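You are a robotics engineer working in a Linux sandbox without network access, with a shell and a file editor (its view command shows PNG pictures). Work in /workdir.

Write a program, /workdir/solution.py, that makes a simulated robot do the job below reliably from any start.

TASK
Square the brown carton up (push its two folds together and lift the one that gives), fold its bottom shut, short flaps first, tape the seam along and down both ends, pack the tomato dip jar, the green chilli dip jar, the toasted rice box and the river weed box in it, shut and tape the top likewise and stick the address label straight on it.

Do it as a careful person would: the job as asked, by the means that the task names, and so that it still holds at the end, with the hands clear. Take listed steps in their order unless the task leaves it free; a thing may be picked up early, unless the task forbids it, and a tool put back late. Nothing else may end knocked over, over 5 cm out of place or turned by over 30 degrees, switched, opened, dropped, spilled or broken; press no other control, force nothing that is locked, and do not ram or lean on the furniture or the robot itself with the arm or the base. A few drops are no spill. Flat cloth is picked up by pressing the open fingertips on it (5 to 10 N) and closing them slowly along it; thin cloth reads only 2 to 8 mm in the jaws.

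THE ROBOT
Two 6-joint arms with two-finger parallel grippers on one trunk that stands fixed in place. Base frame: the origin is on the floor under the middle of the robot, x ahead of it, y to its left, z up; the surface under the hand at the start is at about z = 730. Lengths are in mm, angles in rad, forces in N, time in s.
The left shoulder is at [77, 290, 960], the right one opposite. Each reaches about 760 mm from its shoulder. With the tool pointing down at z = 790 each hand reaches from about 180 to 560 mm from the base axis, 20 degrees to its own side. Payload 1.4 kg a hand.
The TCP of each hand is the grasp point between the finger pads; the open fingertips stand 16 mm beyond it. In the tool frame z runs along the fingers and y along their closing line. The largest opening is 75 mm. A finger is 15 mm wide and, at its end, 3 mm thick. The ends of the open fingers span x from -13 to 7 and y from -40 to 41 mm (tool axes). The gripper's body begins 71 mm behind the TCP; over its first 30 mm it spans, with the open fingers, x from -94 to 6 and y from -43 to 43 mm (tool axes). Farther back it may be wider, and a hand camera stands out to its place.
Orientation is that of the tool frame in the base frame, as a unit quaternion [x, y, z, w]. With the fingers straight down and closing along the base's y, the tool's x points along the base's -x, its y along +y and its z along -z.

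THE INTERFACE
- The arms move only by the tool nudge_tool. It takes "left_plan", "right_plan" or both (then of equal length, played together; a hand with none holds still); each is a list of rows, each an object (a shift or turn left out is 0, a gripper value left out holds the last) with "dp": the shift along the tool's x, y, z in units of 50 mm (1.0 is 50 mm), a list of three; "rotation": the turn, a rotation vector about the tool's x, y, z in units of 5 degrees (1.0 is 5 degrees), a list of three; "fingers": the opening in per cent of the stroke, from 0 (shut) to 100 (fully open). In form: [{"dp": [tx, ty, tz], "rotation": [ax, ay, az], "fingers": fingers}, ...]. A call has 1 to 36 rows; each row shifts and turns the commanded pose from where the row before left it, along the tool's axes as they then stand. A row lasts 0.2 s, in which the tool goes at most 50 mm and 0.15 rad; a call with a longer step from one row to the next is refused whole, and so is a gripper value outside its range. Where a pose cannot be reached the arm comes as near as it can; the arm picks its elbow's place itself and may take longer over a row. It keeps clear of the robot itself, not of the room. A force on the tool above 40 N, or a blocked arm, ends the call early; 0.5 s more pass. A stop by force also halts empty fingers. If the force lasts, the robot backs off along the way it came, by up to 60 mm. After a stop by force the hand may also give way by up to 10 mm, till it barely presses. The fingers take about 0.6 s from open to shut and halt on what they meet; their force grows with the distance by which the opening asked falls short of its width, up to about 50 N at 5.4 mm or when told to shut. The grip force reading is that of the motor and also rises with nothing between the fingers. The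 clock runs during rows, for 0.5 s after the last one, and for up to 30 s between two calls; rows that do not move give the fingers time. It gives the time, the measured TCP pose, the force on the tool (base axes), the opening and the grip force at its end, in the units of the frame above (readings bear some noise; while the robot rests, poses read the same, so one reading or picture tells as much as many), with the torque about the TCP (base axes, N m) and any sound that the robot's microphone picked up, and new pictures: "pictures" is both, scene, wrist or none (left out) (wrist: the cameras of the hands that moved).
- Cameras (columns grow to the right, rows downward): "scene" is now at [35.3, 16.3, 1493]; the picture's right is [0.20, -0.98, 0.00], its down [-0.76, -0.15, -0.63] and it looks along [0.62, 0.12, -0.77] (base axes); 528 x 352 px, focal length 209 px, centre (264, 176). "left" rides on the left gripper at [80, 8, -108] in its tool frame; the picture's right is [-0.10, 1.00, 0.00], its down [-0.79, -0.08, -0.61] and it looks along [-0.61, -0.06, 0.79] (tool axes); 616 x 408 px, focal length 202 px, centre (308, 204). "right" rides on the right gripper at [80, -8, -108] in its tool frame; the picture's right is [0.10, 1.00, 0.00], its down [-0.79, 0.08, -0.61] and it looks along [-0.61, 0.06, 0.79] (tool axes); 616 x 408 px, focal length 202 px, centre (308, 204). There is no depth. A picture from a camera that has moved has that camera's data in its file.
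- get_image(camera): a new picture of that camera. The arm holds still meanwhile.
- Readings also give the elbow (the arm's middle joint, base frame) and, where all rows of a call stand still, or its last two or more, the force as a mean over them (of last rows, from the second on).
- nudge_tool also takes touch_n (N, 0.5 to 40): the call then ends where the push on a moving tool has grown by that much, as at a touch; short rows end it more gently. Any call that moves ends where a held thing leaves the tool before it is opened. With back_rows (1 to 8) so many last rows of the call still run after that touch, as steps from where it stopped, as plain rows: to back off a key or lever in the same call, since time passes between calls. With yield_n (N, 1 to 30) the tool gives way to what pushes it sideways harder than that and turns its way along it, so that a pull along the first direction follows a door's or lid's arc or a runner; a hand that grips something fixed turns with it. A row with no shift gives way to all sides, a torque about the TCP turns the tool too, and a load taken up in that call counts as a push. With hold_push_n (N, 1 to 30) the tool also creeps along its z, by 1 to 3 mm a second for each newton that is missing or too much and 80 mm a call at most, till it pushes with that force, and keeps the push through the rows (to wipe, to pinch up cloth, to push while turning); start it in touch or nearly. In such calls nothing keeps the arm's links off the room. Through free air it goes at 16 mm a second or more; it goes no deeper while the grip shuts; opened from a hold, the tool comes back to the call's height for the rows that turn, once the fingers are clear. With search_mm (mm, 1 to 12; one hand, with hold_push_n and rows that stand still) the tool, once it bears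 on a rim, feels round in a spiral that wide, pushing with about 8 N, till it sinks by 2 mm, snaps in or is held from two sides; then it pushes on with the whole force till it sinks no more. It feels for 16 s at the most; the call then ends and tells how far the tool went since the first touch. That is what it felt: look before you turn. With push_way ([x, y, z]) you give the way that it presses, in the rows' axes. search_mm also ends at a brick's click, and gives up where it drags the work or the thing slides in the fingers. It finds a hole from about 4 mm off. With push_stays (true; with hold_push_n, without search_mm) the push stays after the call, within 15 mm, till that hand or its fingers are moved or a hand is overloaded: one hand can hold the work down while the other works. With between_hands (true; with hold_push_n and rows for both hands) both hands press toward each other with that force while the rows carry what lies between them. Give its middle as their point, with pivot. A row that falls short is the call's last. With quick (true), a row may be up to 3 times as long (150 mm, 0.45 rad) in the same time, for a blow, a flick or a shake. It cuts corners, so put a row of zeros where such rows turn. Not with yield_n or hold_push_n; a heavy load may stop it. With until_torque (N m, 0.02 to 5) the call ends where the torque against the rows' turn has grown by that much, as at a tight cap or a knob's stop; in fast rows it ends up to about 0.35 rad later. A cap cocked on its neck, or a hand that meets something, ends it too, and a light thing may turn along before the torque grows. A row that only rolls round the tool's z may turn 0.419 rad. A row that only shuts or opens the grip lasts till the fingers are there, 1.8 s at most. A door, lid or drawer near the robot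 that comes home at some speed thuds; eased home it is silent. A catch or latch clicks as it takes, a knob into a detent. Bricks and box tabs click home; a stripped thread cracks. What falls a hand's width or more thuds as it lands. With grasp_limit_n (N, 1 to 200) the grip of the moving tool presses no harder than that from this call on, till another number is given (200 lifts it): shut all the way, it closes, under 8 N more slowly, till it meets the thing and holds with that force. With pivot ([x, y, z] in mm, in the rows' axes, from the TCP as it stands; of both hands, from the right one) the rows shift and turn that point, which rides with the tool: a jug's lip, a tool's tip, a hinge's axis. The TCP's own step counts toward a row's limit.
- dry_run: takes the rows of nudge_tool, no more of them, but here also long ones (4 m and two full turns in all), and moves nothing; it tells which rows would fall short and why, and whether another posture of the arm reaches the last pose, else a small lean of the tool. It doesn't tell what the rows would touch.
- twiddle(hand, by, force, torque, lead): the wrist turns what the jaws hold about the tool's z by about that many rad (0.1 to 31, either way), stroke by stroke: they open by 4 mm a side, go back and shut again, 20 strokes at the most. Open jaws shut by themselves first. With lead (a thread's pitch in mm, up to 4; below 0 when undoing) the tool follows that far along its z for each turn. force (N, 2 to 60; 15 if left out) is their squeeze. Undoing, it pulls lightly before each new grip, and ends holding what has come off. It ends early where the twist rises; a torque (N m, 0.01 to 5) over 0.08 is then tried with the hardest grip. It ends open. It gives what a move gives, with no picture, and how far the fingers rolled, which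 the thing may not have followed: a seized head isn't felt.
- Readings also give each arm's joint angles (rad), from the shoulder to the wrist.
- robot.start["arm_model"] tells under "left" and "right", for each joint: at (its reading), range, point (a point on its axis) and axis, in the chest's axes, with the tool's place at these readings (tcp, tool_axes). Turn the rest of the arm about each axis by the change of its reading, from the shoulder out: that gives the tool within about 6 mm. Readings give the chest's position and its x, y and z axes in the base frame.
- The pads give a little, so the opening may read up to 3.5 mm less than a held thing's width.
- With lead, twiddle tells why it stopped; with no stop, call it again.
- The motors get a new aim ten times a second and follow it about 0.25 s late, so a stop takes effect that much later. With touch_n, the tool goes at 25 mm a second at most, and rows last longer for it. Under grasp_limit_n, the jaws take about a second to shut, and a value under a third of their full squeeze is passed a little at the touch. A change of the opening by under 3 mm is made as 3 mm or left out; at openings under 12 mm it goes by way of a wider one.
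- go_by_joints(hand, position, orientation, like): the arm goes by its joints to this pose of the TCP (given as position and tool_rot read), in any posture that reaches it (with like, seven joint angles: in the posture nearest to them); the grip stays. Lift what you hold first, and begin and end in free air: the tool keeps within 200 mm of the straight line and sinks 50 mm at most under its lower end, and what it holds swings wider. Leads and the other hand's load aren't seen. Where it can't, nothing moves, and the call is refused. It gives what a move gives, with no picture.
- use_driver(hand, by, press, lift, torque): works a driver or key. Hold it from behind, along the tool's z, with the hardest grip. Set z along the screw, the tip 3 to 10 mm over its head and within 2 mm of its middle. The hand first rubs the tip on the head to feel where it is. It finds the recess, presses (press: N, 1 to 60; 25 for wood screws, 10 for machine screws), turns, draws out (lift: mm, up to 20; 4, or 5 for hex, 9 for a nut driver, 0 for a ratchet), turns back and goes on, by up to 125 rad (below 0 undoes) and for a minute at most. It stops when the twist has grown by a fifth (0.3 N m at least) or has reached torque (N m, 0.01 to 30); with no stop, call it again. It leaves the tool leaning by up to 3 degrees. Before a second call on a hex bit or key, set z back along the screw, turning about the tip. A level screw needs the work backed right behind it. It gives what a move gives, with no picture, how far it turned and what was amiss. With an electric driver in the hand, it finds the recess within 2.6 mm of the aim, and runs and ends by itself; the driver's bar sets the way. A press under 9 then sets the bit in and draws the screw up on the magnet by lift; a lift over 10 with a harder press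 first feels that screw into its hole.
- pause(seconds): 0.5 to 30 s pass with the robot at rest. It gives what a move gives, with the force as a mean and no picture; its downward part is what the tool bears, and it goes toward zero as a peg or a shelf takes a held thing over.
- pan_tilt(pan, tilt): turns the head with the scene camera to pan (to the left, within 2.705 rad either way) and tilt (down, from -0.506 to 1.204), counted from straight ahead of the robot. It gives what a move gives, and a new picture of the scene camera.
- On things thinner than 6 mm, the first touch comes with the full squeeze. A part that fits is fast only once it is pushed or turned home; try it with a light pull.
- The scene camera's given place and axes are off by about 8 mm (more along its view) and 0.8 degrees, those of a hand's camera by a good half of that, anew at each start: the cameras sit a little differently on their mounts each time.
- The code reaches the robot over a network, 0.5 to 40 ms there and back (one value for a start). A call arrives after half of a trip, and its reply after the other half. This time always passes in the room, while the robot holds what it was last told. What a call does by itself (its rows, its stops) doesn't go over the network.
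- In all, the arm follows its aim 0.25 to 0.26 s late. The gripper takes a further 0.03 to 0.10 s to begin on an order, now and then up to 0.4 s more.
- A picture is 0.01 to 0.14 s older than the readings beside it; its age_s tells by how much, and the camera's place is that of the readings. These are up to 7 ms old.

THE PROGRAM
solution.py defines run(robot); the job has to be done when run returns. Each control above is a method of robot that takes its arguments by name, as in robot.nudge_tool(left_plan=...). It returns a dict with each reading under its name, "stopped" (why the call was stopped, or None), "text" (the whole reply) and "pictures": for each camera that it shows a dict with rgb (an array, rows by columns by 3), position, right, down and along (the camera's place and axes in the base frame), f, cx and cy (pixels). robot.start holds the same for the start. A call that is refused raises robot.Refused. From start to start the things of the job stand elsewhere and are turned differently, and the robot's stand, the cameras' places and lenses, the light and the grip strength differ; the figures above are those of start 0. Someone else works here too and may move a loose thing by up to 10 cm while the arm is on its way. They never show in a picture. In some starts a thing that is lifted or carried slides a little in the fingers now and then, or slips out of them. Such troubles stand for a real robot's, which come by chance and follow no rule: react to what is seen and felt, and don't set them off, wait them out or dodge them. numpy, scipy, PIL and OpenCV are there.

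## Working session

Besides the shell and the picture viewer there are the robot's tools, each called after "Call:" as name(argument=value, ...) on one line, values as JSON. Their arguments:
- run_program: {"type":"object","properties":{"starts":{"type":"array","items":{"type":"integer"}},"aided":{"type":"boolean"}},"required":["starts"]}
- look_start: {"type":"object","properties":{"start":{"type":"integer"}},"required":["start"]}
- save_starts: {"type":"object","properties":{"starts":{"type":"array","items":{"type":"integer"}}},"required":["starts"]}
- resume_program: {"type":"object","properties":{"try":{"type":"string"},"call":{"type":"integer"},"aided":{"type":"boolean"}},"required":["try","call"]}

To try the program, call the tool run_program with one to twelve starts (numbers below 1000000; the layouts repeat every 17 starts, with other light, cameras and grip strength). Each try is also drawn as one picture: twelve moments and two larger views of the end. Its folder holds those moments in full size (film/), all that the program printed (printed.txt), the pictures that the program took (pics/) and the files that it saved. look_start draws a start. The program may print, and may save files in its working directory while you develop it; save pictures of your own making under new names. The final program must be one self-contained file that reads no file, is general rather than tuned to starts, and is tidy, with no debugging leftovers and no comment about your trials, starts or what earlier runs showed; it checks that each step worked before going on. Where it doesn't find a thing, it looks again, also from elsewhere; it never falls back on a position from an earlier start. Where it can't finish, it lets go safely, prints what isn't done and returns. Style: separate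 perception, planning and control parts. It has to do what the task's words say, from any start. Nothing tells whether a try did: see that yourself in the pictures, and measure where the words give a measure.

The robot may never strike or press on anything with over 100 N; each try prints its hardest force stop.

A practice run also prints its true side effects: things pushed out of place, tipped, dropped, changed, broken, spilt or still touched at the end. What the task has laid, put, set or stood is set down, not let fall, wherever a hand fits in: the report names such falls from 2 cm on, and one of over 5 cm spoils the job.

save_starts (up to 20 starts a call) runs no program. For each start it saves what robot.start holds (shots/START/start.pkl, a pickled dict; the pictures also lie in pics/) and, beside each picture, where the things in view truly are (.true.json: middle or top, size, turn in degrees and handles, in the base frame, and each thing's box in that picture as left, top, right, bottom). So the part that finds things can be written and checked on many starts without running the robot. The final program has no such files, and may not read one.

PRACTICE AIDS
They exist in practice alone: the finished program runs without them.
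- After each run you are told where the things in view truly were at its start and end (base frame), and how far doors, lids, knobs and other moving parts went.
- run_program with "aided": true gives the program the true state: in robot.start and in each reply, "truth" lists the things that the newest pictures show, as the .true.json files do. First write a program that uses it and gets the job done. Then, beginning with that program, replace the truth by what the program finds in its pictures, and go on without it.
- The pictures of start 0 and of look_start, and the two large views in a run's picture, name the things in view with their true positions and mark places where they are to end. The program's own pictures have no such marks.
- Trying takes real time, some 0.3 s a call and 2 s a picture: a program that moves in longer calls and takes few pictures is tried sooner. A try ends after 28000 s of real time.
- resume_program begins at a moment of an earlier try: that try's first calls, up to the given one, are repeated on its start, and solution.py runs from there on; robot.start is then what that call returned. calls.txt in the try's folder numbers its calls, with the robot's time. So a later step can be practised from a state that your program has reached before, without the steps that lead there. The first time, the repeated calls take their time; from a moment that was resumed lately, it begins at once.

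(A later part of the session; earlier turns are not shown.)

Call:
run_program(starts=[0,1,3,4,6,7,8,9,10,12,13,14], aided=true)

```text
start 0: the program ran to its end; ended at 166 s after 127 calls; force stops 0; side effects: none; picture: runs/116_start0/film.png
truly, at the start (base frame, mm): tomato dip jar middle [304.0, 63.0, 763.0], turned -94.0 degrees; brown carton inside top [417.0, -109.0, 808.0], turned -115.0 degrees; green chilli dip jar middle [357.0, 173.0, 763.0], turned 62.0 degrees; toasted rice box middle [507.0, 48.0, 750.0], turned -45.0 degrees; river weed box middle [459.0, 160.0, 747.0], turned -69.0 degrees; address label middle [656.0, 137.0, 805.0], turned -94.0 degrees; brown carton back bottom flap middle [313.0, -225.0, 741.0], turned to 0.0 degrees (shut 90.0, open 0.0); brown carton back wall middle [391.0, -262.0, 741.0], turned to 178.0 degrees (shut 90.0, open 0.0); brown carton front bottom flap middle [377.0, -90.0, 732.0], turned to 0.0 degrees (shut 90.0, open 0.0); brown carton left bottom flap middle [393.0, -64.0, 738.0], turned to 0.0 degrees (shut 90.0, open 0.0); brown carton left wall middle [468.0, -100.0, 738.0], turned to 2.0 degrees (shut 90.0, open 0.0); brown carton back top flap middle [468.0, -299.0, 741.0], turned to 0.0 degrees (shut 90.0, open 0.0); copper die middle [416.0, 280.0, 742.0], turned -90.0 degrees; brown carton front top flap middle [533.0, -164.0, 732.0], turned to 0.0 degrees (shut 90.0, open 0.0); brown carton left top flap middle [542.0, -135.0, 738.0], turned to 0.0 degrees (shut 90.0, open 0.0); brass die middle [416.0, 360.0, 742.0], turned -90.0 degrees
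truly, at the end (base frame, mm): tomato dip jar middle [304.0, 63.0, 763.0], turned -94.0 degrees; green chilli dip jar middle [357.0, 173.0, 763.0], turned 62.0 degrees; toasted rice box middle [421.0, 71.0, 750.0], turned -44.0 degrees; river weed box middle [459.0, 160.0, 747.0], turned -69.0 degrees; address label middle [656.0, 137.0, 805.0], turned -94.0 degrees; black die middle [416.0, 440.0, 742.0], turned -90.0 degrees; brass die middle [416.0, 360.0, 742.0], turned -90.0 degrees; copper die middle [416.0, 280.0, 742.0], turned -90.0 degrees; wing nut middle [511.0, 440.0, 740.0], turned -90.0 degrees; wing nut middle [511.0, 365.0, 740.0], turned -90.0 degrees; noodle press base middle [468.0, 630.0, 818.0], turned -90.0 degrees; hand wheel middle [511.0, 280.0, 737.0], turned -90.0 degrees; brown carton right bottom flap middle [317.0, -209.0, 797.0], turned to -0.0 degrees (shut 90.0, open 0.0)
truly, parts that move: brown carton back bottom flap turns from 90 (shut) to 0 (open) degrees: 0 at the start, 0 to 0 on the way, 0 at the end; brown carton back wall turns from 90 (shut) to 0 (open) degrees: 178 at the start, 68.9 to 178 on the way, 121.3 at the end; brown carton front bottom flap turns from 90 (shut) to 0 (open) degrees: 0 at the start, 0 to 0 on the way, 0 at the end; brown carton left bottom flap turns from 90 (shut) to 0 (open) degrees: 0 at the start, 0 to 0.1 on the way, 0.1 at the end; brown carton left wall turns from 90 (shut) to 0 (open) degrees: 2 at the start, 2 to 111.1 on the way, 58.7 at the end; brown carton back top flap turns from 90 (shut) to 0 (open) degrees: 0 at the start, 0 to 0 on the way, 0 at the end; brown carton front top flap turns from 90 (shut) to 0 (open) degrees: 0 at the start, 0 to 0 on the way, 0 at the end; brown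 carton left top flap turns from 90 (shut) to 0 (open) degrees: 0 at the start, 0 to 0 on the way, 0 at the end
Trouble with the step 'square the carton up': the left fingers shut on something
[127] !! square Trouble('the carton did not stay square') square_up:2720 square:2775
calls 127

start 1: the program ran to its end; ended at 267 s after 211 calls; force stops 0; side effects: none; picture: runs/116_start1/film.png
truly, at the start (base frame, mm): brown carton middle [456.0, -158.0, 732.0], turned -71.0 degrees; tomato dip jar middle [393.0, 34.0, 763.0], turned -55.0 degrees; brown carton inside top [416.0, -172.0, 808.0], turned -71.0 degrees; green chilli dip jar middle [379.0, 140.0, 763.0], turned -137.0 degrees; toasted rice box middle [542.0, 31.0, 750.0], turned -97.0 degrees; river weed box middle [504.0, 117.0, 747.0], turned -79.0 degrees; address label middle [646.0, 74.0, 805.0], turned -97.0 degrees; brown carton left bottom flap middle [368.0, -156.0, 738.0], turned to 0.0 degrees (shut 90.0, open 0.0); brown carton front bottom flap middle [375.0, -186.0, 732.0], turned to 0.0 degrees (shut 90.0, open 0.0); brown carton left wall middle [446.0, -129.0, 738.0], turned to 2.0 degrees (shut 90.0, open 0.0); black die middle [466.0, 390.0, 742.0], turned -90.0 degrees; brown carton back bottom flap middle [424.0, -328.0, 741.0], turned to 0.0 degrees (shut 90.0, open 0.0); brown carton left top flap middle [524.0, -102.0, 738.0], turned to 0.0 degrees (shut 90.0, open 0.0); brass die middle [466.0, 310.0, 742.0], turned -90.0 degrees; brown carton front top flap middle [538.0, -129.0, 732.0], turned to 0.0 degrees (shut 90.0, open 0.0); brown carton back wall middle [505.0, -299.0, 741.0], turned to 178.0 degrees (shut 90.0, open 0.0)
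truly, at the end (base frame, mm): tomato dip jar middle [358.0, -504.0, 763.0], turned -55.0 degrees; green chilli dip jar middle [379.0, 140.0, 763.0], turned -137.0 degrees; toasted rice box middle [376.0, 58.0, 750.0], turned -40.0 degrees; river weed box middle [504.0, 117.0, 747.0], turned -79.0 degrees; address label middle [646.0, 74.0, 805.0], turned -97.0 degrees; black die middle [466.0, 390.0, 742.0], turned -90.0 degrees; brass die middle [466.0, 310.0, 742.0], turned -90.0 degrees; copper die middle [466.0, 230.0, 742.0], turned -90.0 degrees; noodle press base middle [518.0, 580.0, 818.0], turned -90.0 degrees; wing nut middle [561.0, 390.0, 740.0], turned -90.0 degrees; wing nut middle [561.0, 315.0, 740.0], turned -90.0 degrees
truly, parts that move: brown carton left bottom flap turns from 90 (shut) to 0 (open) degrees: 0 at the start, 0 to 0 on the way, 0 at the end; brown carton front bottom flap turns from 90 (shut) to 0 (open) degrees: 0 at the start, 0 to 0.5 on the way, 0.5 at the end; brown carton left wall turns from 90 (shut) to 0 (open) degrees: 2 at the start, 2 to 111.7 on the way, 58.7 at the end; brown carton back bottom flap turns from 90 (shut) to 0 (open) degrees: 0 at the start, 0 to 0 on the way, 0 at the end; brown carton left top flap turns from 90 (shut) to 0 (open) degrees: 0 at the start, 0 to 0.8 on the way, 0.8 at the end; brown carton front top flap turns from 90 (shut) to 0 (open) degrees: 0 at the start, 0 to 0.7 on the way, 0.7 at the end; brown carton back wall turns from 90 (shut) to 0 (open) degrees: 178 at the start, 68.3 to 178 on the way, 121.3 at the end; brown carton back top flap turns from 90 (shut) to 0 (open) degrees: 0 at the start, 0 to 0 on the way, 0 at the end
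Trouble with the step 'square the carton up': the carton did not stay square
[211] !! square Trouble('the carton did not stay square') square_up:2720 square:2775
calls 211

start 3: the program ran to its end; ended at 511 s after 382 calls; force stops 0; side effects: none; picture: runs/116_start3/film.png
truly, at the start (base frame, mm): tomato dip jar middle [425.0, 74.0, 763.0], turned -155.0 degrees; brown carton inside top [481.0, -142.0, 808.0], turned -83.0 degrees; green chilli dip jar middle [373.0, 153.0, 763.0], turned 174.0 degrees; toasted rice box middle [674.0, -26.0, 750.0], turned 97.0 degrees; river weed box middle [474.0, 148.0, 747.0], turned -88.0 degrees; address label middle [617.0, 96.0, 805.0], turned -82.0 degrees; brown carton left bottom flap middle [438.0, -117.0, 738.0], turned to 0.0 degrees (shut 90.0, open 0.0); brown carton front bottom flap middle [437.0, -147.0, 732.0], turned to 0.0 degrees (shut 90.0, open 0.0); copper die middle [466.0, 280.0, 742.0], turned -90.0 degrees; brown carton back bottom flap middle [455.0, -296.0, 741.0], turned to 0.0 degrees (shut 90.0, open 0.0); brown carton left wall middle [520.0, -107.0, 738.0], turned to 2.0 degrees (shut 90.0, open 0.0); brass die middle [466.0, 360.0, 742.0], turned -90.0 degrees; brown carton back wall middle [541.0, -286.0, 741.0], turned to 178.0 degrees (shut 90.0, open 0.0); hand wheel middle [561.0, 280.0, 737.0], turned -90.0 degrees; brown carton left top flap middle [602.0, -97.0, 738.0], turned to 0.0 degrees (shut 90.0, open 0.0); label feeder middle [642.0, 100.0, 767.0], turned -82.0 degrees
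truly, at the end (base frame, mm): brown carton middle [375.0, -66.0, 854.0], turned -36.0 degrees; tomato dip jar middle [374.0, -246.0, 763.0], turned 175.0 degrees; brown carton inside top [420.0, -4.0, 896.0], turned -36.0 degrees; green chilli dip jar middle [359.0, 159.0, 763.0], turned 174.0 degrees; toasted rice box middle [368.0, -508.0, 750.0], turned 99.0 degrees; river weed box middle [474.0, 148.0, 747.0], turned -88.0 degrees; address label middle [617.0, 96.0, 805.0], turned -82.0 degrees; black die middle [466.0, 440.0, 742.0], turned -90.0 degrees; brass die middle [466.0, 360.0, 742.0], turned -90.0 degrees; copper die middle [466.0, 280.0, 742.0], turned -90.0 degrees; wing nut middle [561.0, 440.0, 740.0], turned -90.0 degrees; brown carton left bottom flap middle [356.0, 35.0, 936.0], turned to 1.0 degrees (shut 90.0, open 0.0); wing nut middle [561.0, 365.0, 740.0], turned -90.0 degrees; noodle press base middle [518.0, 630.0, 818.0], turned -90.0 degrees; brown carton left wall middle [356.0, 36.0, 854.0], turned to 65.4 degrees (shut 90.0, open 0.0); hand wheel middle [561.0, 280.0, 737.0], turned -90.0 degrees
truly, parts that move: brown carton left bottom flap turns from 90 (shut) to 0 (open) degrees: 0 at the start, 0 to 3.1 on the way, 1 at the end; brown carton front bottom flap turns from 90 (shut) to 0 (open) degrees: 0 at the start, -0.5 to 0 on the way, -0.2 at the end; brown carton back bottom flap turns from 90 (shut) to 0 (open) degrees: 0 at the start, -19.6 to 1.1 on the way, -4.5 at the end; brown carton left wall turns from 90 (shut) to 0 (open) degrees: 2 at the start, 2 to 112.8 on the way, 65.4 at the end; brown carton back wall turns from 90 (shut) to 0 (open) degrees: 178 at the start, 67.2 to 178 on the way, 114.6 at the end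; brown carton left top flap turns from 90 (shut) to 0 (open) degrees: 0 at the start, -1.2 to 0.1 on the way, -1.2 at the end; brown carton back top flap turns from 90 (shut) to 0 (open) degrees: 0 at the start, -0.1 to 0.8 on the way, 0.8 at the end; brown carton front top flap turns from 90 (shut) to 0 (open) degrees: 0 at the start, 0 to 1.5 on the way, 1.1 at the end
Trouble with the step 'square the carton up': the carton did not stay square
Trouble with the step 'stand it bottom up': the carton was not found
Trouble in getting clear: the carton was not found
[382] !! up1 Trouble('the carton was not found') set_up:2783 bring_to_place:2852 carry_by_flap:2864 approach:2496 locate:2480
calls 382

start 4: the program ran to its end; ended at 263 s after 219 calls; force stops 0; side effects: carton left is still touched; picture: runs/116_start4/film.png
truly, at the start (base frame, mm): brown carton middle [504.0, -125.0, 732.0], turned -82.0 degrees; tomato dip jar middle [374.0, 17.0, 763.0], turned -14.0 degrees; brown carton inside top [462.0, -131.0, 808.0], turned -82.0 degrees; green chilli dip jar middle [457.0, 36.0, 763.0], turned -118.0 degrees; toasted rice box middle [697.0, -185.0, 750.0], turned 14.0 degrees; river weed box middle [583.0, 68.0, 747.0], turned -80.0 degrees; address label middle [690.0, 48.0, 805.0], turned -82.0 degrees; brown carton left bottom flap middle [418.0, -107.0, 738.0], turned to 0.0 degrees (shut 90.0, open 0.0); brown carton front bottom flap middle [418.0, -138.0, 732.0], turned to 0.0 degrees (shut 90.0, open 0.0); brown carton back bottom flap middle [440.0, -286.0, 741.0], turned to 0.0 degrees (shut 90.0, open 0.0); black die middle [516.0, 390.0, 742.0], turned -90.0 degrees; brown carton left wall middle [499.0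, -95.0, 738.0], turned to 2.0 degrees (shut 90.0, open 0.0); brass die middle [516.0, 310.0, 742.0], turned -90.0 degrees; brown carton back wall middle [525.0, -273.0, 741.0], turned to 178.0 degrees (shut 90.0, open 0.0); copper die middle [516.0, 230.0, 742.0], turned -90.0 degrees; brown carton left top flap middle [581.0, -83.0, 738.0], turned to 0.0 degrees (shut 90.0, open 0.0)
truly, at the end (base frame, mm): brown carton middle [423.0, -130.0, 732.0], turned -89.0 degrees; tomato dip jar middle [442.0, -584.0, 763.0], turned -15.0 degrees; green chilli dip jar middle [396.0, 140.0, 763.0], turned -118.0 degrees; toasted rice box middle [604.0, -267.0, 750.0], turned 13.0 degrees; river weed box middle [577.0, 121.0, 747.0], turned -110.0 degrees; address label middle [690.0, 48.0, 805.0], turned -82.0 degrees; brown carton left wall middle [422.0, -76.0, 789.0], turned to 45.7 degrees (shut 90.0, open 0.0); brown carton left bottom flap middle [340.0, -77.0, 789.0], turned to 0.2 degrees (shut 90.0, open 0.0); brown carton front bottom flap middle [337.0, -131.0, 732.0], turned to 0.1 degrees (shut 90.0, open 0.0); brown carton left top flap middle [504.0, -74.0, 789.0], turned to 0.0 degrees (shut 90.0, open 0.0); brown carton front top flap middle [509.0, -128.0, 732.0], turned to 0.5 degrees (shut 90.0, open 0.0); brown carton back wall middle [425.0, -234.0, 843.0], turned to 134.3 degrees (shut 90.0, open 0.0); brown carton back bottom flap middle [339.0, -236.0, 843.0], turned to 0.0 degrees (shut 90.0, open 0.0); brown carton back top flap middle [511.0, -233.0, 843.0], turned to 0.0 degrees (shut 90.0, open 0.0); brown carton right bottom flap middle [344.0, -290.0, 786.0], turned to -0.0 degrees (shut 90.0, open 0.0); copper die middle [516.0, 230.0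, 742.0], turned -90.0 degrees
truly, parts that move: brown carton left bottom flap turns from 90 (shut) to 0 (open) degrees: 0 at the start, 0 to 0.2 on the way, 0.2 at the end; brown carton front bottom flap turns from 90 (shut) to 0 (open) degrees: 0 at the start, 0 to 0.1 on the way, 0.1 at the end; brown carton back bottom flap turns from 90 (shut) to 0 (open) degrees: 0 at the start, 0 to 0 on the way, 0 at the end; brown carton left wall turns from 90 (shut) to 0 (open) degrees: 2 at the start, 2 to 107.9 on the way, 45.7 at the end; brown carton back wall turns from 90 (shut) to 0 (open) degrees: 178 at the start, 72.1 to 178 on the way, 134.3 at the end; brown carton left top flap turns from 90 (shut) to 0 (open) degrees: 0 at the start, 0 to 0 on the way, 0 at the end; brown carton front top flap turns from 90 (shut) to 0 (open) degrees: 0 at the start, 0 to 0.5 on the way, 0.5 at the end; brown carton back top flap turns from 90 (shut) to 0 (open) degrees: 0 at the start, 0 to 0 on the way, 0 at the end
Trouble with the step 'square the carton up': the carton did not stay square
[219] !! square Trouble('no free way for the arm was found') square_up:2719 make_room:2700 drag_carton:2711 approach:2494 go:2443 route:1196 route_with:1213 grow_trees:1252
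calls 219

start 6: the program ran to its end; ended at 210 s after 156 calls; force stops 0; side effects: none; picture: runs/116_start6/film.png
truly, at the start (base frame, mm): tomato dip jar middle [419.0, 20.0, 763.0], turned 50.0 degrees; brown carton inside top [466.0, -164.0, 808.0], turned -94.0 degrees; green chilli dip jar middle [428.0, 117.0, 763.0], turned -171.0 degrees; toasted rice box middle [609.0, 23.0, 750.0], turned -126.0 degrees; river weed box middle [553.0, 143.0, 747.0], turned -113.0 degrees; address label middle [710.0, 74.0, 805.0], turned -90.0 degrees; brown carton left bottom flap middle [427.0, -131.0, 738.0], turned to 0.0 degrees (shut 90.0, open 0.0); brown carton front bottom flap middle [421.0, -161.0, 732.0], turned to 0.0 degrees (shut 90.0, open 0.0); brown carton back bottom flap middle [412.0, -311.0, 741.0], turned to 0.0 degrees (shut 90.0, open 0.0); brown carton left wall middle [510.0, -136.0, 738.0], turned to 2.0 degrees (shut 90.0, open 0.0); brown carton back wall middle [498.0, -316.0, 741.0], turned to 178.0 degrees (shut 90.0, open 0.0); brown carton left top flap middle [592.0, -142.0, 738.0], turned to 0.0 degrees (shut 90.0, open 0.0); brown carton front top flap middle [594.0, -172.0, 732.0], turned to 0.0 degrees (shut 90.0, open 0.0); copper die middle [516.0, 230.0, 742.0], turned -90.0 degrees; brown carton back top flap middle [584.0, -322.0, 741.0], turned to 0.0 degrees (shut 90.0, open 0.0); brass die middle [516.0, 310.0, 742.0], turned -90.0 degrees
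truly, at the end (base frame, mm): tomato dip jar middle [495.0, 93.0, 763.0], turned 50.0 degrees; green chilli dip jar middle [428.0, 117.0, 763.0], turned -171.0 degrees; toasted rice box middle [426.0, 28.0, 750.0], turned -97.0 degrees; river weed box middle [553.0, 143.0, 747.0], turned -113.0 degrees; address label middle [710.0, 74.0, 805.0], turned -90.0 degrees; black die middle [516.0, 390.0, 742.0], turned -90.0 degrees; brass die middle [516.0, 310.0, 742.0], turned -90.0 degrees; copper die middle [516.0, 230.0, 742.0], turned -90.0 degrees; brown carton right bottom flap middle [416.0, -282.0, 794.0], turned to -0.0 degrees (shut 90.0, open 0.0); noodle press base middle [568.0, 580.0, 818.0], turned -90.0 degrees
truly, parts that move: brown carton left bottom flap turns from 90 (shut) to 0 (open) degrees: 0 at the start, 0 to 0 on the way, 0 at the end; brown carton front bottom flap turns from 90 (shut) to 0 (open) degrees: 0 at the start, 0 to 0.1 on the way, 0 at the end; brown carton back bottom flap turns from 90 (shut) to 0 (open) degrees: 0 at the start, 0 to 0 on the way, 0 at the end; brown carton left wall turns from 90 (shut) to 0 (open) degrees: 2 at the start, 2 to 106.5 on the way, 55.2 at the end; brown carton back wall turns from 90 (shut) to 0 (open) degrees: 178 at the start, 73.5 to 178 on the way, 124.8 at the end; brown carton left top flap turns from 90 (shut) to 0 (open) degrees: 0 at the start, 0 to 0 on the way, 0 at the end; brown carton front top flap turns from 90 (shut) to 0 (open) degrees: 0 at the start, 0 to 0.7 on the way, 0.7 at the end; brown carton back top flap turns from 90 (shut) to 0 (open) degrees: 0 at the start, 0 to 0 on the way, 0 at the end
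Trouble with the step 'square the carton up': the left fingers shut on something
[156] !! square Trouble('the carton did not stay square') square_up:2720 square:2775
calls 156

start 7: the program ran to its end; ended at 291 s after 220 calls; force stops 0; side effects: none; picture: runs/116_start7/film.png
truly, at the start (base frame, mm): brown carton middle [448.0, -171.0, 732.0], turned -102.0 degrees; tomato dip jar middle [390.0, 7.0, 763.0], turned -179.0 degrees; brown carton inside top [406.0, -163.0, 808.0], turned -102.0 degrees; green chilli dip jar middle [409.0, 99.0, 763.0], turned 19.0 degrees; toasted rice box middle [584.0, -31.0, 750.0], turned -93.0 degrees; river weed box middle [537.0, 59.0, 747.0], turned 116.0 degrees; address label middle [644.0, 84.0, 805.0], turned -97.0 degrees; brown carton left bottom flap middle [373.0, -126.0, 738.0], turned to 0.0 degrees (shut 90.0, open 0.0); brown carton front bottom flap middle [363.0, -154.0, 732.0], turned to 0.0 degrees (shut 90.0, open 0.0); copper die middle [466.0, 230.0, 742.0], turned -90.0 degrees; brown carton back bottom flap middle [333.0, -301.0, 741.0], turned to 0.0 degrees (shut 90.0, open 0.0); brown carton left wall middle [454.0, -142.0, 738.0], turned to 2.0 degrees (shut 90.0, open 0.0); brass die middle [466.0, 310.0, 742.0], turned -90.0 degrees; brown carton back wall middle [418.0, -318.0, 741.0], turned to 178.0 degrees (shut 90.0, open 0.0); hand wheel middle [561.0, 230.0, 737.0], turned -90.0 degrees; brown carton left top flap middle [534.0, -158.0, 738.0], turned to 0.0 degrees (shut 90.0, open 0.0)
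truly, at the end (base frame, mm): brown carton middle [389.0, -125.0, 854.0], turned -49.0 degrees; tomato dip jar middle [484.0, 113.0, 763.0], turned -179.0 degrees; brown carton inside top [447.0, -75.0, 896.0], turned -49.0 degrees; green chilli dip jar middle [409.0, 99.0, 763.0], turned 19.0 degrees; toasted rice box middle [350.0, 20.0, 750.0], turned -148.0 degrees; river weed box middle [338.0, 107.0, 747.0], turned 176.0 degrees; address label middle [644.0, 84.0, 805.0], turned -97.0 degrees; black die middle [466.0, 390.0, 742.0], turned -90.0 degrees; brass die middle [466.0, 310.0, 742.0], turned -90.0 degrees; copper die middle [466.0, 230.0, 742.0], turned -90.0 degrees; noodle press base middle [518.0, 580.0, 818.0], turned -90.0 degrees; wing nut middle [561.0, 390.0, 740.0], turned -90.0 degrees; wing nut middle [561.0, 315.0, 740.0], turned -90.0 degrees
truly, parts that move: brown carton left bottom flap turns from 90 (shut) to 0 (open) degrees: 0 at the start, 0 to 0.2 on the way, 0.2 at the end; brown carton front bottom flap turns from 90 (shut) to 0 (open) degrees: 0 at the start, 0 to 0.2 on the way, 0.2 at the end; brown carton back bottom flap turns from 90 (shut) to 0 (open) degrees: 0 at the start, -12.1 to 2.2 on the way, 1.5 at the end; brown carton left wall turns from 90 (shut) to 0 (open) degrees: 2 at the start, 2 to 117.5 on the way, 69.7 at the end; brown carton back wall turns from 90 (shut) to 0 (open) degrees: 178 at the start, 62.5 to 178 on the way, 110.3 at the end; brown carton left top flap turns from 90 (shut) to 0 (open) degrees: 0 at the start, 0 to 0.4 on the way, 0.4 at the end; brown carton front top flap turns from 90 (shut) to 0 (open) degrees: 0 at the start, 0 to 0 on the way, 0 at the end; brown carton back top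 flap turns from 90 (shut) to 0 (open) degrees: 0 at the start, 0 to 0.3 on the way, 0.2 at the end
Trouble with the step 'square the carton up': the carton did not stay square
Trouble with the step 'stand it bottom up': a move ended early: out of reach
[220] !! up1 Trouble('no way was found to pinch the carton') set_up:2785 tip_over:2810 lead_pinched:2824 approach:2490 plan:2820 wrapped:3430 pinch:1609 choose:1308 best_of:1303
calls 220

start 8: the program ran to its end; ended at 236 s after 183 calls; force stops 0; side effects: carton left is still touched; picture: runs/116_start8/film.png
truly, at the start (base frame, mm): tomato dip jar middle [387.0, 80.0, 763.0], turned -70.0 degrees; brown carton inside top [511.0, -120.0, 808.0], turned -124.0 degrees; green chilli dip jar middle [360.0, -62.0, 763.0], turned 80.0 degrees; toasted rice box middle [393.0, 167.0, 750.0], turned -78.0 degrees; river weed box middle [544.0, 153.0, 747.0], turned -171.0 degrees; address label middle [695.0, 117.0, 805.0], turned -74.0 degrees; brown carton back bottom flap middle [391.0, -220.0, 741.0], turned to 0.0 degrees (shut 90.0, open 0.0); brown carton right bottom flap middle [378.0, -248.0, 734.0], turned to -0.0 degrees (shut 90.0, open 0.0); brown carton front bottom flap middle [474.0, -95.0, 732.0], turned to 0.0 degrees (shut 90.0, open 0.0); brown carton left bottom flap middle [494.0, -73.0, 738.0], turned to 0.0 degrees (shut 90.0, open 0.0); brown carton back wall middle [463.0, -268.0, 741.0], turned to 178.0 degrees (shut 90.0, open 0.0); copper die middle [466.0, 280.0, 742.0], turned -90.0 degrees; brown carton left wall middle [563.0, -118.0, 738.0], turned to 2.0 degrees (shut 90.0, open 0.0); brown carton back top flap middle [535.0, -316.0, 741.0],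 turned to 0.0 degrees (shut 90.0, open 0.0); brass die middle [466.0, 360.0, 742.0], turned -90.0 degrees; brown carton front top flap middle [618.0, -191.0, 732.0], turned to 0.0 degrees (shut 90.0, open 0.0)
truly, at the end (base frame, mm): brown carton middle [475.0, -96.0, 732.0], turned -93.0 degrees; tomato dip jar middle [480.0, 168.0, 763.0], turned -70.0 degrees; brown carton inside top [433.0, -94.0, 808.0], turned -93.0 degrees; green chilli dip jar middle [366.0, -387.0, 763.0], turned 80.0 degrees; toasted rice box middle [393.0, 167.0, 750.0], turned -78.0 degrees; river weed box middle [544.0, 153.0, 747.0], turned -171.0 degrees; address label middle [695.0, 117.0, 805.0], turned -74.0 degrees; brown carton left wall middle [478.0, -41.0, 790.0], turned to 47.0 degrees (shut 90.0, open 0.0); brown carton left bottom flap middle [396.0, -36.0, 790.0], turned to 0.4 degrees (shut 90.0, open 0.0); brown carton front bottom flap middle [389.0, -91.0, 732.0], turned to 0.0 degrees (shut 90.0, open 0.0); brown carton left top flap middle [560.0, -46.0, 790.0], turned to 0.0 degrees (shut 90.0, open 0.0); brown carton back wall middle [469.0, -198.0, 845.0], turned to 133.0 degrees (shut 90.0, open 0.0); brown carton back bottom flap middle [383.0, -193.0, 845.0], turned to 0.0 degrees (shut 90.0, open 0.0); brown carton back top flap middle [555.0, -203.0, 845.0], turned to 0.0 degrees (shut 90.0, open 0.0); brown carton right bottom flap middle [383.0, -249.0, 787.0], turned to -0.0 degrees (shut 90.0, open 0.0); copper die middle [466.0, 280.0, 742.0], turned -90.0 degrees
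truly, parts that move: brown carton back bottom flap turns from 90 (shut) to 0 (open) degrees: 0 at the start, 0 to 0 on the way, 0 at the end; brown carton right bottom flap turns from 90 (shut) to 0 (open) degrees: -0 at the start, -0 to -0 on the way, -0 at the end; brown carton front bottom flap turns from 90 (shut) to 0 (open) degrees: 0 at the start, 0 to 0 on the way, 0 at the end; brown carton left bottom flap turns from 90 (shut) to 0 (open) degrees: 0 at the start, 0 to 0.4 on the way, 0.4 at the end; brown carton back wall turns from 90 (shut) to 0 (open) degrees: 178 at the start, 71.6 to 178 on the way, 133 at the end; brown carton left wall turns from 90 (shut) to 0 (open) degrees: 2 at the start, 2 to 108.4 on the way, 47 at the end; brown carton back top flap turns from 90 (shut) to 0 (open) degrees: 0 at the start, 0 to 0 on the way, 0 at the end; brown carton front top flap turns from 90 (shut) to 0 (open) degrees: 0 at the start, 0 to 0.5 on the way, 0.5 at the end
Trouble with the step 'square the carton up': the carton was not found
[183] !! square Trouble('no free way for the arm was found') square_up:2719 make_room:2700 drag_carton:2711 approach:2494 go:2443 route:1196 route_with:1213 grow_trees:1252
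calls 183

start 9: the program ran to its end; ended at 224 s after 177 calls; force stops 0; side effects: none; picture: runs/116_start9/film.png
truly, at the start (base frame, mm): brown carton middle [495.0, -106.0, 732.0], turned -90.0 degrees; tomato dip jar middle [373.0, 111.0, 763.0], turned -58.0 degrees; brown carton inside top [453.0, -106.0, 808.0], turned -90.0 degrees; green chilli dip jar middle [665.0, 9.0, 763.0], turned 110.0 degrees; toasted rice box middle [557.0, 68.0, 750.0], turned 3.0 degrees; river weed box middle [488.0, 149.0, 747.0], turned -91.0 degrees; address label middle [660.0, 124.0, 805.0], turned -90.0 degrees; black die middle [466.0, 440.0, 742.0], turned -90.0 degrees; brass die middle [466.0, 360.0, 742.0], turned -90.0 degrees; brown carton left bottom flap middle [413.0, -76.0, 738.0], turned to 0.0 degrees (shut 90.0, open 0.0); brown carton front bottom flap middle [409.0, -106.0, 732.0], turned to 0.0 degrees (shut 90.0, open 0.0); copper die middle [466.0, 280.0, 742.0], turned -90.0 degrees; brown carton back bottom flap middle [409.0, -256.0, 741.0], turned to 0.0 degrees (shut 90.0, open 0.0); brown carton left wall middle [495.0, -76.0, 738.0], turned to 2.0 degrees (shut 90.0, open 0.0); wing nut middle [561.0, 440.0, 740.0], turned -90.0 degrees; noodle press base middle [518.0, 630.0, 818.0], turned -90.0 degrees
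truly, at the end (base frame, mm): brown carton middle [438.0, -91.0, 732.0], turned -89.0 degrees; tomato dip jar middle [373.0, 111.0, 763.0], turned -58.0 degrees; brown carton inside top [395.0, -92.0, 808.0], turned -89.0 degrees; green chilli dip jar middle [412.0, 175.0, 763.0], turned 111.0 degrees; toasted rice box middle [352.0, 39.0, 750.0], turned 93.0 degrees; river weed box middle [488.0, 149.0, 747.0], turned -91.0 degrees; address label middle [660.0, 124.0, 805.0], turned -90.0 degrees; black die middle [466.0, 440.0, 742.0], turned -90.0 degrees; brass die middle [466.0, 360.0, 742.0], turned -90.0 degrees; copper die middle [466.0, 280.0, 742.0], turned -90.0 degrees; wing nut middle [561.0, 440.0, 740.0], turned -90.0 degrees; wing nut middle [561.0, 365.0, 740.0], turned -90.0 degrees; noodle press base middle [518.0, 630.0, 818.0], turned -90.0 degrees; brown carton right bottom flap middle [358.0, -248.0, 789.0], turned to -0.0 degrees (shut 90.0, open 0.0); hand wheel middle [561.0, 280.0, 737.0], turned -90.0 degrees
truly, parts that move: brown carton left bottom flap turns from 90 (shut) to 0 (open) degrees: 0 at the start, 0 to 0 on the way, 0 at the end; brown carton front bottom flap turns from 90 (shut) to 0 (open) degrees: 0 at the start, 0 to 0.1 on the way, 0.1 at the end; brown carton back bottom flap turns from 90 (shut) to 0 (open) degrees: 0 at the start, 0 to 0 on the way, 0 at the end; brown carton left wall turns from 90 (shut) to 0 (open) degrees: 2 at the start, 2 to 100.3 on the way, 49 at the end; brown carton back wall turns from 90 (shut) to 0 (open) degrees: 178 at the start, 79.7 to 178 on the way, 131 at the end; brown carton back top flap turns from 90 (shut) to 0 (open) degrees: 0 at the start, 0 to 0 on the way, 0 at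 the end; brown carton front top flap turns from 90 (shut) to 0 (open) degrees: 0 at the start, 0 to 0.1 on the way, 0.1 at the end; brown carton left top flap turns from 90 (shut) to 0 (open) degrees: 0 at the start, 0 to 0 on the way, 0 at the end
Trouble with the step 'square the carton up': the left fingers shut on something
[177] !! square Trouble('the carton did not stay square') square_up:2720 square:2775
calls 177

start 10: the program ran to its end; ended at 229 s after 186 calls; force stops 0; side effects: none; picture: runs/116_start10/film.png
truly, at the start (base frame, mm): brown carton middle [426.0, -116.0, 732.0], turned -83.0 degrees; tomato dip jar middle [320.0, 80.0, 763.0], turned -3.0 degrees; brown carton inside top [384.0, -120.0, 808.0], turned -83.0 degrees; green chilli dip jar middle [367.0, 161.0, 763.0], turned 76.0 degrees; toasted rice box middle [422.0, 60.0, 750.0], turned 99.0 degrees; river weed box middle [491.0, 151.0, 747.0], turned -38.0 degrees; address label middle [589.0, 92.0, 805.0], turned -86.0 degrees; brown carton left bottom flap middle [340.0, -95.0, 738.0], turned to 0.0 degrees (shut 90.0, open 0.0); brown carton front bottom flap middle [340.0, -126.0, 732.0], turned to 0.0 degrees (shut 90.0, open 0.0); brown carton left wall middle [422.0, -86.0, 738.0], turned to 2.0 degrees (shut 90.0, open 0.0); brown carton back bottom flap middle [357.0, -275.0, 741.0], turned to 0.0 degrees (shut 90.0, open 0.0); brown carton back wall middle [443.0, -264.0, 741.0], turned to 178.0 degrees (shut 90.0, open 0.0); brown carton left top flap middle [504.0, -76.0, 738.0], turned to 0.0 degrees (shut 90.0, open 0.0); copper die middle [416.0, 280.0, 742.0], turned -90.0 degrees; brown carton front top flap middle [511.0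, -105.0, 732.0], turned to 0.0 degrees (shut 90.0, open 0.0); brown carton back top flap middle [529.0, -254.0, 741.0], turned to 0.0 degrees (shut 90.0, open 0.0)
truly, at the end (base frame, mm): tomato dip jar middle [307.0, 124.0, 763.0], turned -3.0 degrees; brown carton inside top [399.0, -69.0, 808.0], turned -79.0 degrees; green chilli dip jar middle [367.0, 161.0, 763.0], turned 76.0 degrees; toasted rice box middle [336.0, 51.0, 750.0], turned 102.0 degrees; river weed box middle [491.0, 151.0, 747.0], turned -38.0 degrees; address label middle [589.0, 92.0, 805.0], turned -86.0 degrees; black die middle [416.0, 440.0, 742.0], turned -90.0 degrees; brass die middle [416.0, 360.0, 742.0], turned -90.0 degrees; copper die middle [416.0, 280.0, 742.0], turned -90.0 degrees; wing nut middle [511.0, 440.0, 740.0], turned -90.0 degrees; wing nut middle [511.0, 365.0, 740.0], turned -90.0 degrees; noodle press base middle [468.0, 630.0, 818.0], turned -90.0 degrees; hand wheel middle [511.0, 280.0, 737.0], turned -90.0 degrees; red tape gun middle [454.0, -494.0, 759.0], turned 2.0 degrees
truly, parts that move: brown carton left bottom flap turns from 90 (shut) to 0 (open) degrees: 0 at the start, 0 to 0.2 on the way, 0.2 at the end; brown carton front bottom flap turns from 90 (shut) to 0 (open) degrees: 0 at the start, 0 to 0.1 on the way, 0.1 at the end; brown carton left wall turns from 90 (shut) to 0 (open) degrees: 2 at the start, 2 to 93.5 on the way, 41.9 at the end; brown carton back bottom flap turns from 90 (shut) to 0 (open) degrees: 0 at the start, 0 to 0 on the way, 0 at the end; brown carton back wall turns from 90 (shut) to 0 (open) degrees: 178 at the start, 86.5 to 178 on the way, 138.1 at the end; brown carton left top flap turns from 90 (shut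) to 0 (open) degrees: 0 at the start, 0 to 0 on the way, 0 at the end; brown carton front top flap turns from 90 (shut) to 0 (open) degrees: 0 at the start, 0 to 0.1 on the way, 0.1 at the end; brown carton back top flap turns from 90 (shut) to 0 (open) degrees: 0 at the start, 0 to 0 on the way, 0 at the end
Trouble with the step 'square the carton up': the left fingers shut on something
[186] !! square Trouble('the carton was not found') square_up:2720 square:2774 locate:2480
calls 186

start 12: the program ran to its end; ended at 217 s after 178 calls; force stops 0; side effects: none; picture: runs/116_start12/film.png
truly, at the start (base frame, mm): brown carton middle [420.0, -143.0, 732.0], turned -69.0 degrees; tomato dip jar middle [396.0, 89.0, 763.0], turned 56.0 degrees; brown carton inside top [381.0, -158.0, 808.0], turned -69.0 degrees; green chilli dip jar middle [366.0, 186.0, 763.0], turned -10.0 degrees; toasted rice box middle [593.0, 24.0, 750.0], turned 136.0 degrees; river weed box middle [609.0, 168.0, 747.0], turned -173.0 degrees; address label middle [687.0, 130.0, 805.0], turned -91.0 degrees; brown carton left bottom flap middle [332.0, -144.0, 738.0], turned to 0.0 degrees (shut 90.0, open 0.0); brown carton front bottom flap middle [339.0, -173.0, 732.0], turned to 0.0 degrees (shut 90.0, open 0.0); brown carton left wall middle [410.0, -115.0, 738.0], turned to 2.0 degrees (shut 90.0, open 0.0); brown carton left top flap middle [487.0, -86.0, 738.0], turned to 0.0 degrees (shut 90.0, open 0.0); black die middle [466.0, 440.0, 742.0], turned -90.0 degrees; brown carton back bottom flap middle [392.0, -314.0, 741.0], turned to 0.0 degrees (shut 90.0, open 0.0); brown carton front top flap middle [501.0, -113.0, 732.0], turned to 0.0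 degrees (shut 90.0, open 0.0); brass die middle [466.0, 360.0, 742.0], turned -90.0 degrees; brown carton back wall middle [473.0, -283.0, 741.0], turned to 178.0 degrees (shut 90.0, open 0.0)
truly, at the end (base frame, mm): brown carton middle [423.0, -38.0, 732.0], turned -82.0 degrees; tomato dip jar middle [506.0, 186.0, 763.0], turned 55.0 degrees; green chilli dip jar middle [366.0, 186.0, 763.0], turned -10.0 degrees; toasted rice box middle [532.0, 127.0, 750.0], turned 135.0 degrees; river weed box middle [609.0, 168.0, 747.0], turned -173.0 degrees; address label middle [687.0, 130.0, 805.0], turned -91.0 degrees; black die middle [466.0, 440.0, 742.0], turned -90.0 degrees; brass die middle [466.0, 360.0, 742.0], turned -90.0 degrees; copper die middle [466.0, 280.0, 742.0], turned -90.0 degrees; wing nut middle [561.0, 440.0, 740.0], turned -90.0 degrees; wing nut middle [561.0, 365.0, 740.0], turned -90.0 degrees; noodle press base middle [518.0, 630.0, 818.0], turned -90.0 degrees; hand wheel middle [561.0, 280.0, 737.0], turned -90.0 degrees
truly, parts that move: brown carton left bottom flap turns from 90 (shut) to 0 (open) degrees: 0 at the start, 0 to 0.1 on the way, 0.1 at the end; brown carton front bottom flap turns from 90 (shut) to 0 (open) degrees: 0 at the start, 0 to 0.1 on the way, 0.1 at the end; brown carton left wall turns from 90 (shut) to 0 (open) degrees: 2 at the start, 2 to 109.4 on the way, 57.1 at the end; brown carton left top flap turns from 90 (shut) to 0 (open) degrees: 0 at the start, 0 to 0.6 on the way, 0.6 at the end; brown carton back bottom flap turns from 90 (shut) to 0 (open) degrees: 0 at the start, 0 to 0 on the way, 0 at the end; brown carton front top flap turns from 90 (shut) to 0 (open) degrees: 0 at the start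, 0 to 0.5 on the way, 0.5 at the end; brown carton back wall turns from 90 (shut) to 0 (open) degrees: 178 at the start, 70.6 to 178 on the way, 122.9 at the end; brown carton back top flap turns from 90 (shut) to 0 (open) degrees: 0 at the start, 0 to 0 on the way, 0 at the end
Trouble with the step 'square the carton up': the carton did not stay square
[178] !! square Trouble('no free way for the arm was found') square_up:2719 make_room:2700 drag_carton:2711 approach:2494 go:2443 route:1196 route_with:1213 grow_trees:1252
calls 178

start 13: the program ran to its end; ended at 261 s after 190 calls; force stops 0; side effects: carton left is still touched; picture: runs/116_start13/film.png
truly, at the start (base frame, mm): tomato dip jar middle [510.0, 81.0, 763.0], turned -78.0 degrees; brown carton inside top [530.0, -128.0, 808.0], turned -127.0 degrees; green chilli dip jar middle [425.0, 62.0, 763.0], turned -164.0 degrees; toasted rice box middle [575.0, 175.0, 750.0], turned -55.0 degrees; river weed box middle [416.0, 166.0, 747.0], turned -154.0 degrees; address label middle [732.0, 130.0, 805.0], turned -88.0 degrees; brown carton back bottom flap middle [405.0, -222.0, 741.0], turned to 0.0 degrees (shut 90.0, open 0.0); brown carton right bottom flap middle [390.0, -248.0, 734.0], turned to -0.0 degrees (shut 90.0, open 0.0); copper die middle [516.0, 280.0, 742.0], turned -90.0 degrees; brown carton front bottom flap middle [494.0, -101.0, 732.0], turned to 0.0 degrees (shut 90.0, open 0.0); brown carton left bottom flap middle [516.0, -79.0, 738.0], turned to 0.0 degrees (shut 90.0, open 0.0); brown carton back wall middle [474.0, -273.0, 741.0], turned to 178.0 degrees (shut 90.0, open 0.0); brass die middle [516.0, 360.0, 742.0], turned -90.0 degrees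; brown carton left wall middle [582.0, -129.0, 738.0], turned to 2.0 degrees (shut 90.0, open 0.0); hand wheel middle [611.0, 280.0, 737.0], turned -90.0 degrees; black die middle [516.0, 440.0, 742.0], turned -90.0 degrees
truly, at the end (base frame, mm): brown carton middle [495.0, -109.0, 732.0], turned -85.0 degrees; tomato dip jar middle [503.0, 142.0, 763.0], turned -78.0 degrees; brown carton inside top [453.0, -113.0, 808.0], turned -85.0 degrees; green chilli dip jar middle [409.0, -474.0, 763.0], turned -164.0 degrees; river weed box middle [416.0, 166.0, 747.0], turned -154.0 degrees; address label middle [732.0, 130.0, 805.0], turned -88.0 degrees; brown carton left wall middle [491.0, -69.0, 771.0], turned to 28.7 degrees (shut 90.0, open 0.0); brown carton left bottom flap middle [409.0, -76.0, 771.0], turned to 0.4 degrees (shut 90.0, open 0.0); brown carton front bottom flap middle [409.0, -117.0, 732.0], turned to 0.0 degrees (shut 90.0, open 0.0); brown carton left top flap middle [573.0, -62.0, 771.0], turned to 0.0 degrees (shut 90.0, open 0.0); brown carton front top flap middle [581.0, -101.0, 732.0], turned to 0.2 degrees (shut 90.0, open 0.0); brown carton back wall middle [506.0, -240.0, 808.0], turned to 151.3 degrees (shut 90.0, open 0.0); brown carton back bottom flap middle [420.0, -248.0, 808.0], turned to 0.0 degrees (shut 90.0, open 0.0); brown carton back top flap middle [592.0, -232.0, 808.0], turned to 0.0 degrees (shut 90.0, open 0.0); brown carton right bottom flap middle [428.0, -287.0, 768.0], turned to -0.0 degrees (shut 90.0, open 0.0); copper die middle [516.0, 280.0, 742.0], turned -90.0 degrees
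truly, parts that move: brown carton back bottom flap turns from 90 (shut) to 0 (open) degrees: 0 at the start, 0 to 0 on the way, 0 at the end; brown carton right bottom flap turns from 90 (shut) to 0 (open) degrees: -0 at the start, -0 to -0 on the way, -0 at the end; brown carton front bottom flap turns from 90 (shut) to 0 (open) degrees: 0 at the start, 0 to 0 on the way, 0 at the end; brown carton left bottom flap turns from 90 (shut) to 0 (open) degrees: 0 at the start, 0 to 0.4 on the way, 0.4 at the end; brown carton back wall turns from 90 (shut) to 0 (open) degrees: 178 at the start, 75.5 to 178 on the way, 151.3 at the end; brown carton left wall turns from 90 (shut) to 0 (open) degrees: 2 at the start, 2 to 104.5 on the way, 28.7 at the end; brown carton back top flap turns from 90 (shut) to 0 (open) degrees: 0 at the start, 0 to 0 on the way, 0 at the end; brown carton front top flap turns from 90 (shut) to 0 (open) degrees: 0 at the start, 0 to 0.2 on the way, 0.2 at the end
Trouble with the step 'square the carton up': the carton was not found
[190] !! square Trouble('no free way for the arm was found') square_up:2719 make_room:2700 drag_carton:2711 approach:2494 go:2443 route:1196 route_with:1213 grow_trees:1252
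calls 190

start 14: the program ran to its end; ended at 327 s after 242 calls; force stops 0; side effects: none; picture: runs/116_start14/film.png
truly, at the start (base frame, mm): tomato dip jar middle [422.0, 52.0, 763.0], turned 105.0 degrees; brown carton inside top [573.0, -68.0, 808.0], turned -177.0 degrees; green chilli dip jar middle [386.0, 187.0, 763.0], turned -35.0 degrees; toasted rice box middle [510.0, 74.0, 750.0], turned -90.0 degrees; river weed box middle [500.0, 178.0, 747.0], turned 92.0 degrees; address label middle [660.0, 124.0, 805.0], turned -90.0 degrees; copper die middle [466.0, 280.0, 742.0], turned -90.0 degrees; brown carton right wall middle [396.0, -121.0, 734.0], turned to 2.0 degrees (shut 90.0, open 0.0); brown carton right bottom flap middle [391.0, -39.0, 734.0], turned to -0.0 degrees (shut 90.0, open 0.0); brown carton back wall middle [426.0, -119.0, 741.0], turned to 178.0 degrees (shut 90.0, open 0.0); brown carton back bottom flap middle [421.0, -33.0, 741.0], turned to 0.0 degrees (shut 90.0, open 0.0); brass die middle [466.0, 360.0, 742.0], turned -90.0 degrees; brown carton right top flap middle [401.0, -203.0, 734.0], turned to -0.0 degrees (shut 90.0, open 0.0); brown carton back top flap middle [431.0, -206.0, 741.0], turned to 0.0 degrees (shut 90.0, open 0.0); hand wheel middle [561.0, 280.0, 737.0], turned -90.0 degrees; black die middle [466.0, 440.0, 742.0], turned -90.0 degrees
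truly, at the end (base frame, mm): tomato dip jar middle [405.0, -403.0, 763.0], turned 104.0 degrees; brown carton inside top [456.0, -8.0, 808.0], turned -100.0 degrees; green chilli dip jar middle [386.0, 187.0, 763.0], turned -35.0 degrees; toasted rice box middle [488.0, -427.0, 750.0], turned -89.0 degrees; river weed box middle [500.0, 178.0, 747.0], turned 92.0 degrees; address label middle [660.0, 124.0, 805.0], turned -90.0 degrees; black die middle [466.0, 440.0, 742.0], turned -90.0 degrees; brass die middle [466.0, 360.0, 742.0], turned -90.0 degrees; copper die middle [466.0, 280.0, 742.0], turned -90.0 degrees; wing nut middle [561.0, 440.0, 740.0], turned -90.0 degrees; wing nut middle [561.0, 365.0, 740.0], turned -90.0 degrees; noodle press base middle [518.0, 630.0, 818.0], turned -90.0 degrees; hand wheel middle [561.0, 280.0, 737.0], turned -90.0 degrees
truly, parts that move: brown carton right wall turns from 90 (shut) to 0 (open) degrees: 2 at the start, 2 to 92.6 on the way, 41.9 at the end; brown carton right bottom flap turns from 90 (shut) to 0 (open) degrees: -0 at the start, -0.1 to -0 on the way, -0.1 at the end; brown carton back wall turns from 90 (shut) to 0 (open) degrees: 178 at the start, 87.4 to 178 on the way, 138.1 at the end; brown carton back bottom flap turns from 90 (shut) to 0 (open) degrees: 0 at the start, 0 to 0.5 on the way, 0.4 at the end; brown carton right top flap turns from 90 (shut) to 0 (open) degrees: -0 at the start, -0.1 to -0 on the way, -0.1 at the end; brown carton back top flap turns from 90 (shut) to 0 (open) degrees: 0 at the start, 0 to 0.5 on the way, 0.5 at the end; brown carton front bottom flap turns from 90 (shut) to 0 (open) degrees: 0 at the start, 0 to 1 on the way, 1 at the end; brown carton front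 top flap turns from 90 (shut) to 0 (open) degrees: 0 at the start, 0 to 0.1 on the way, 0.1 at the end
Trouble with the step 'square the carton up': a move ended early: stopped in row 6 (right hand): the held thing left the tool; the commanded pose is now the measured one
[242] !! square Trouble('the carton was not found') square_up:2720 square:2774 locate:2480
calls 242
```

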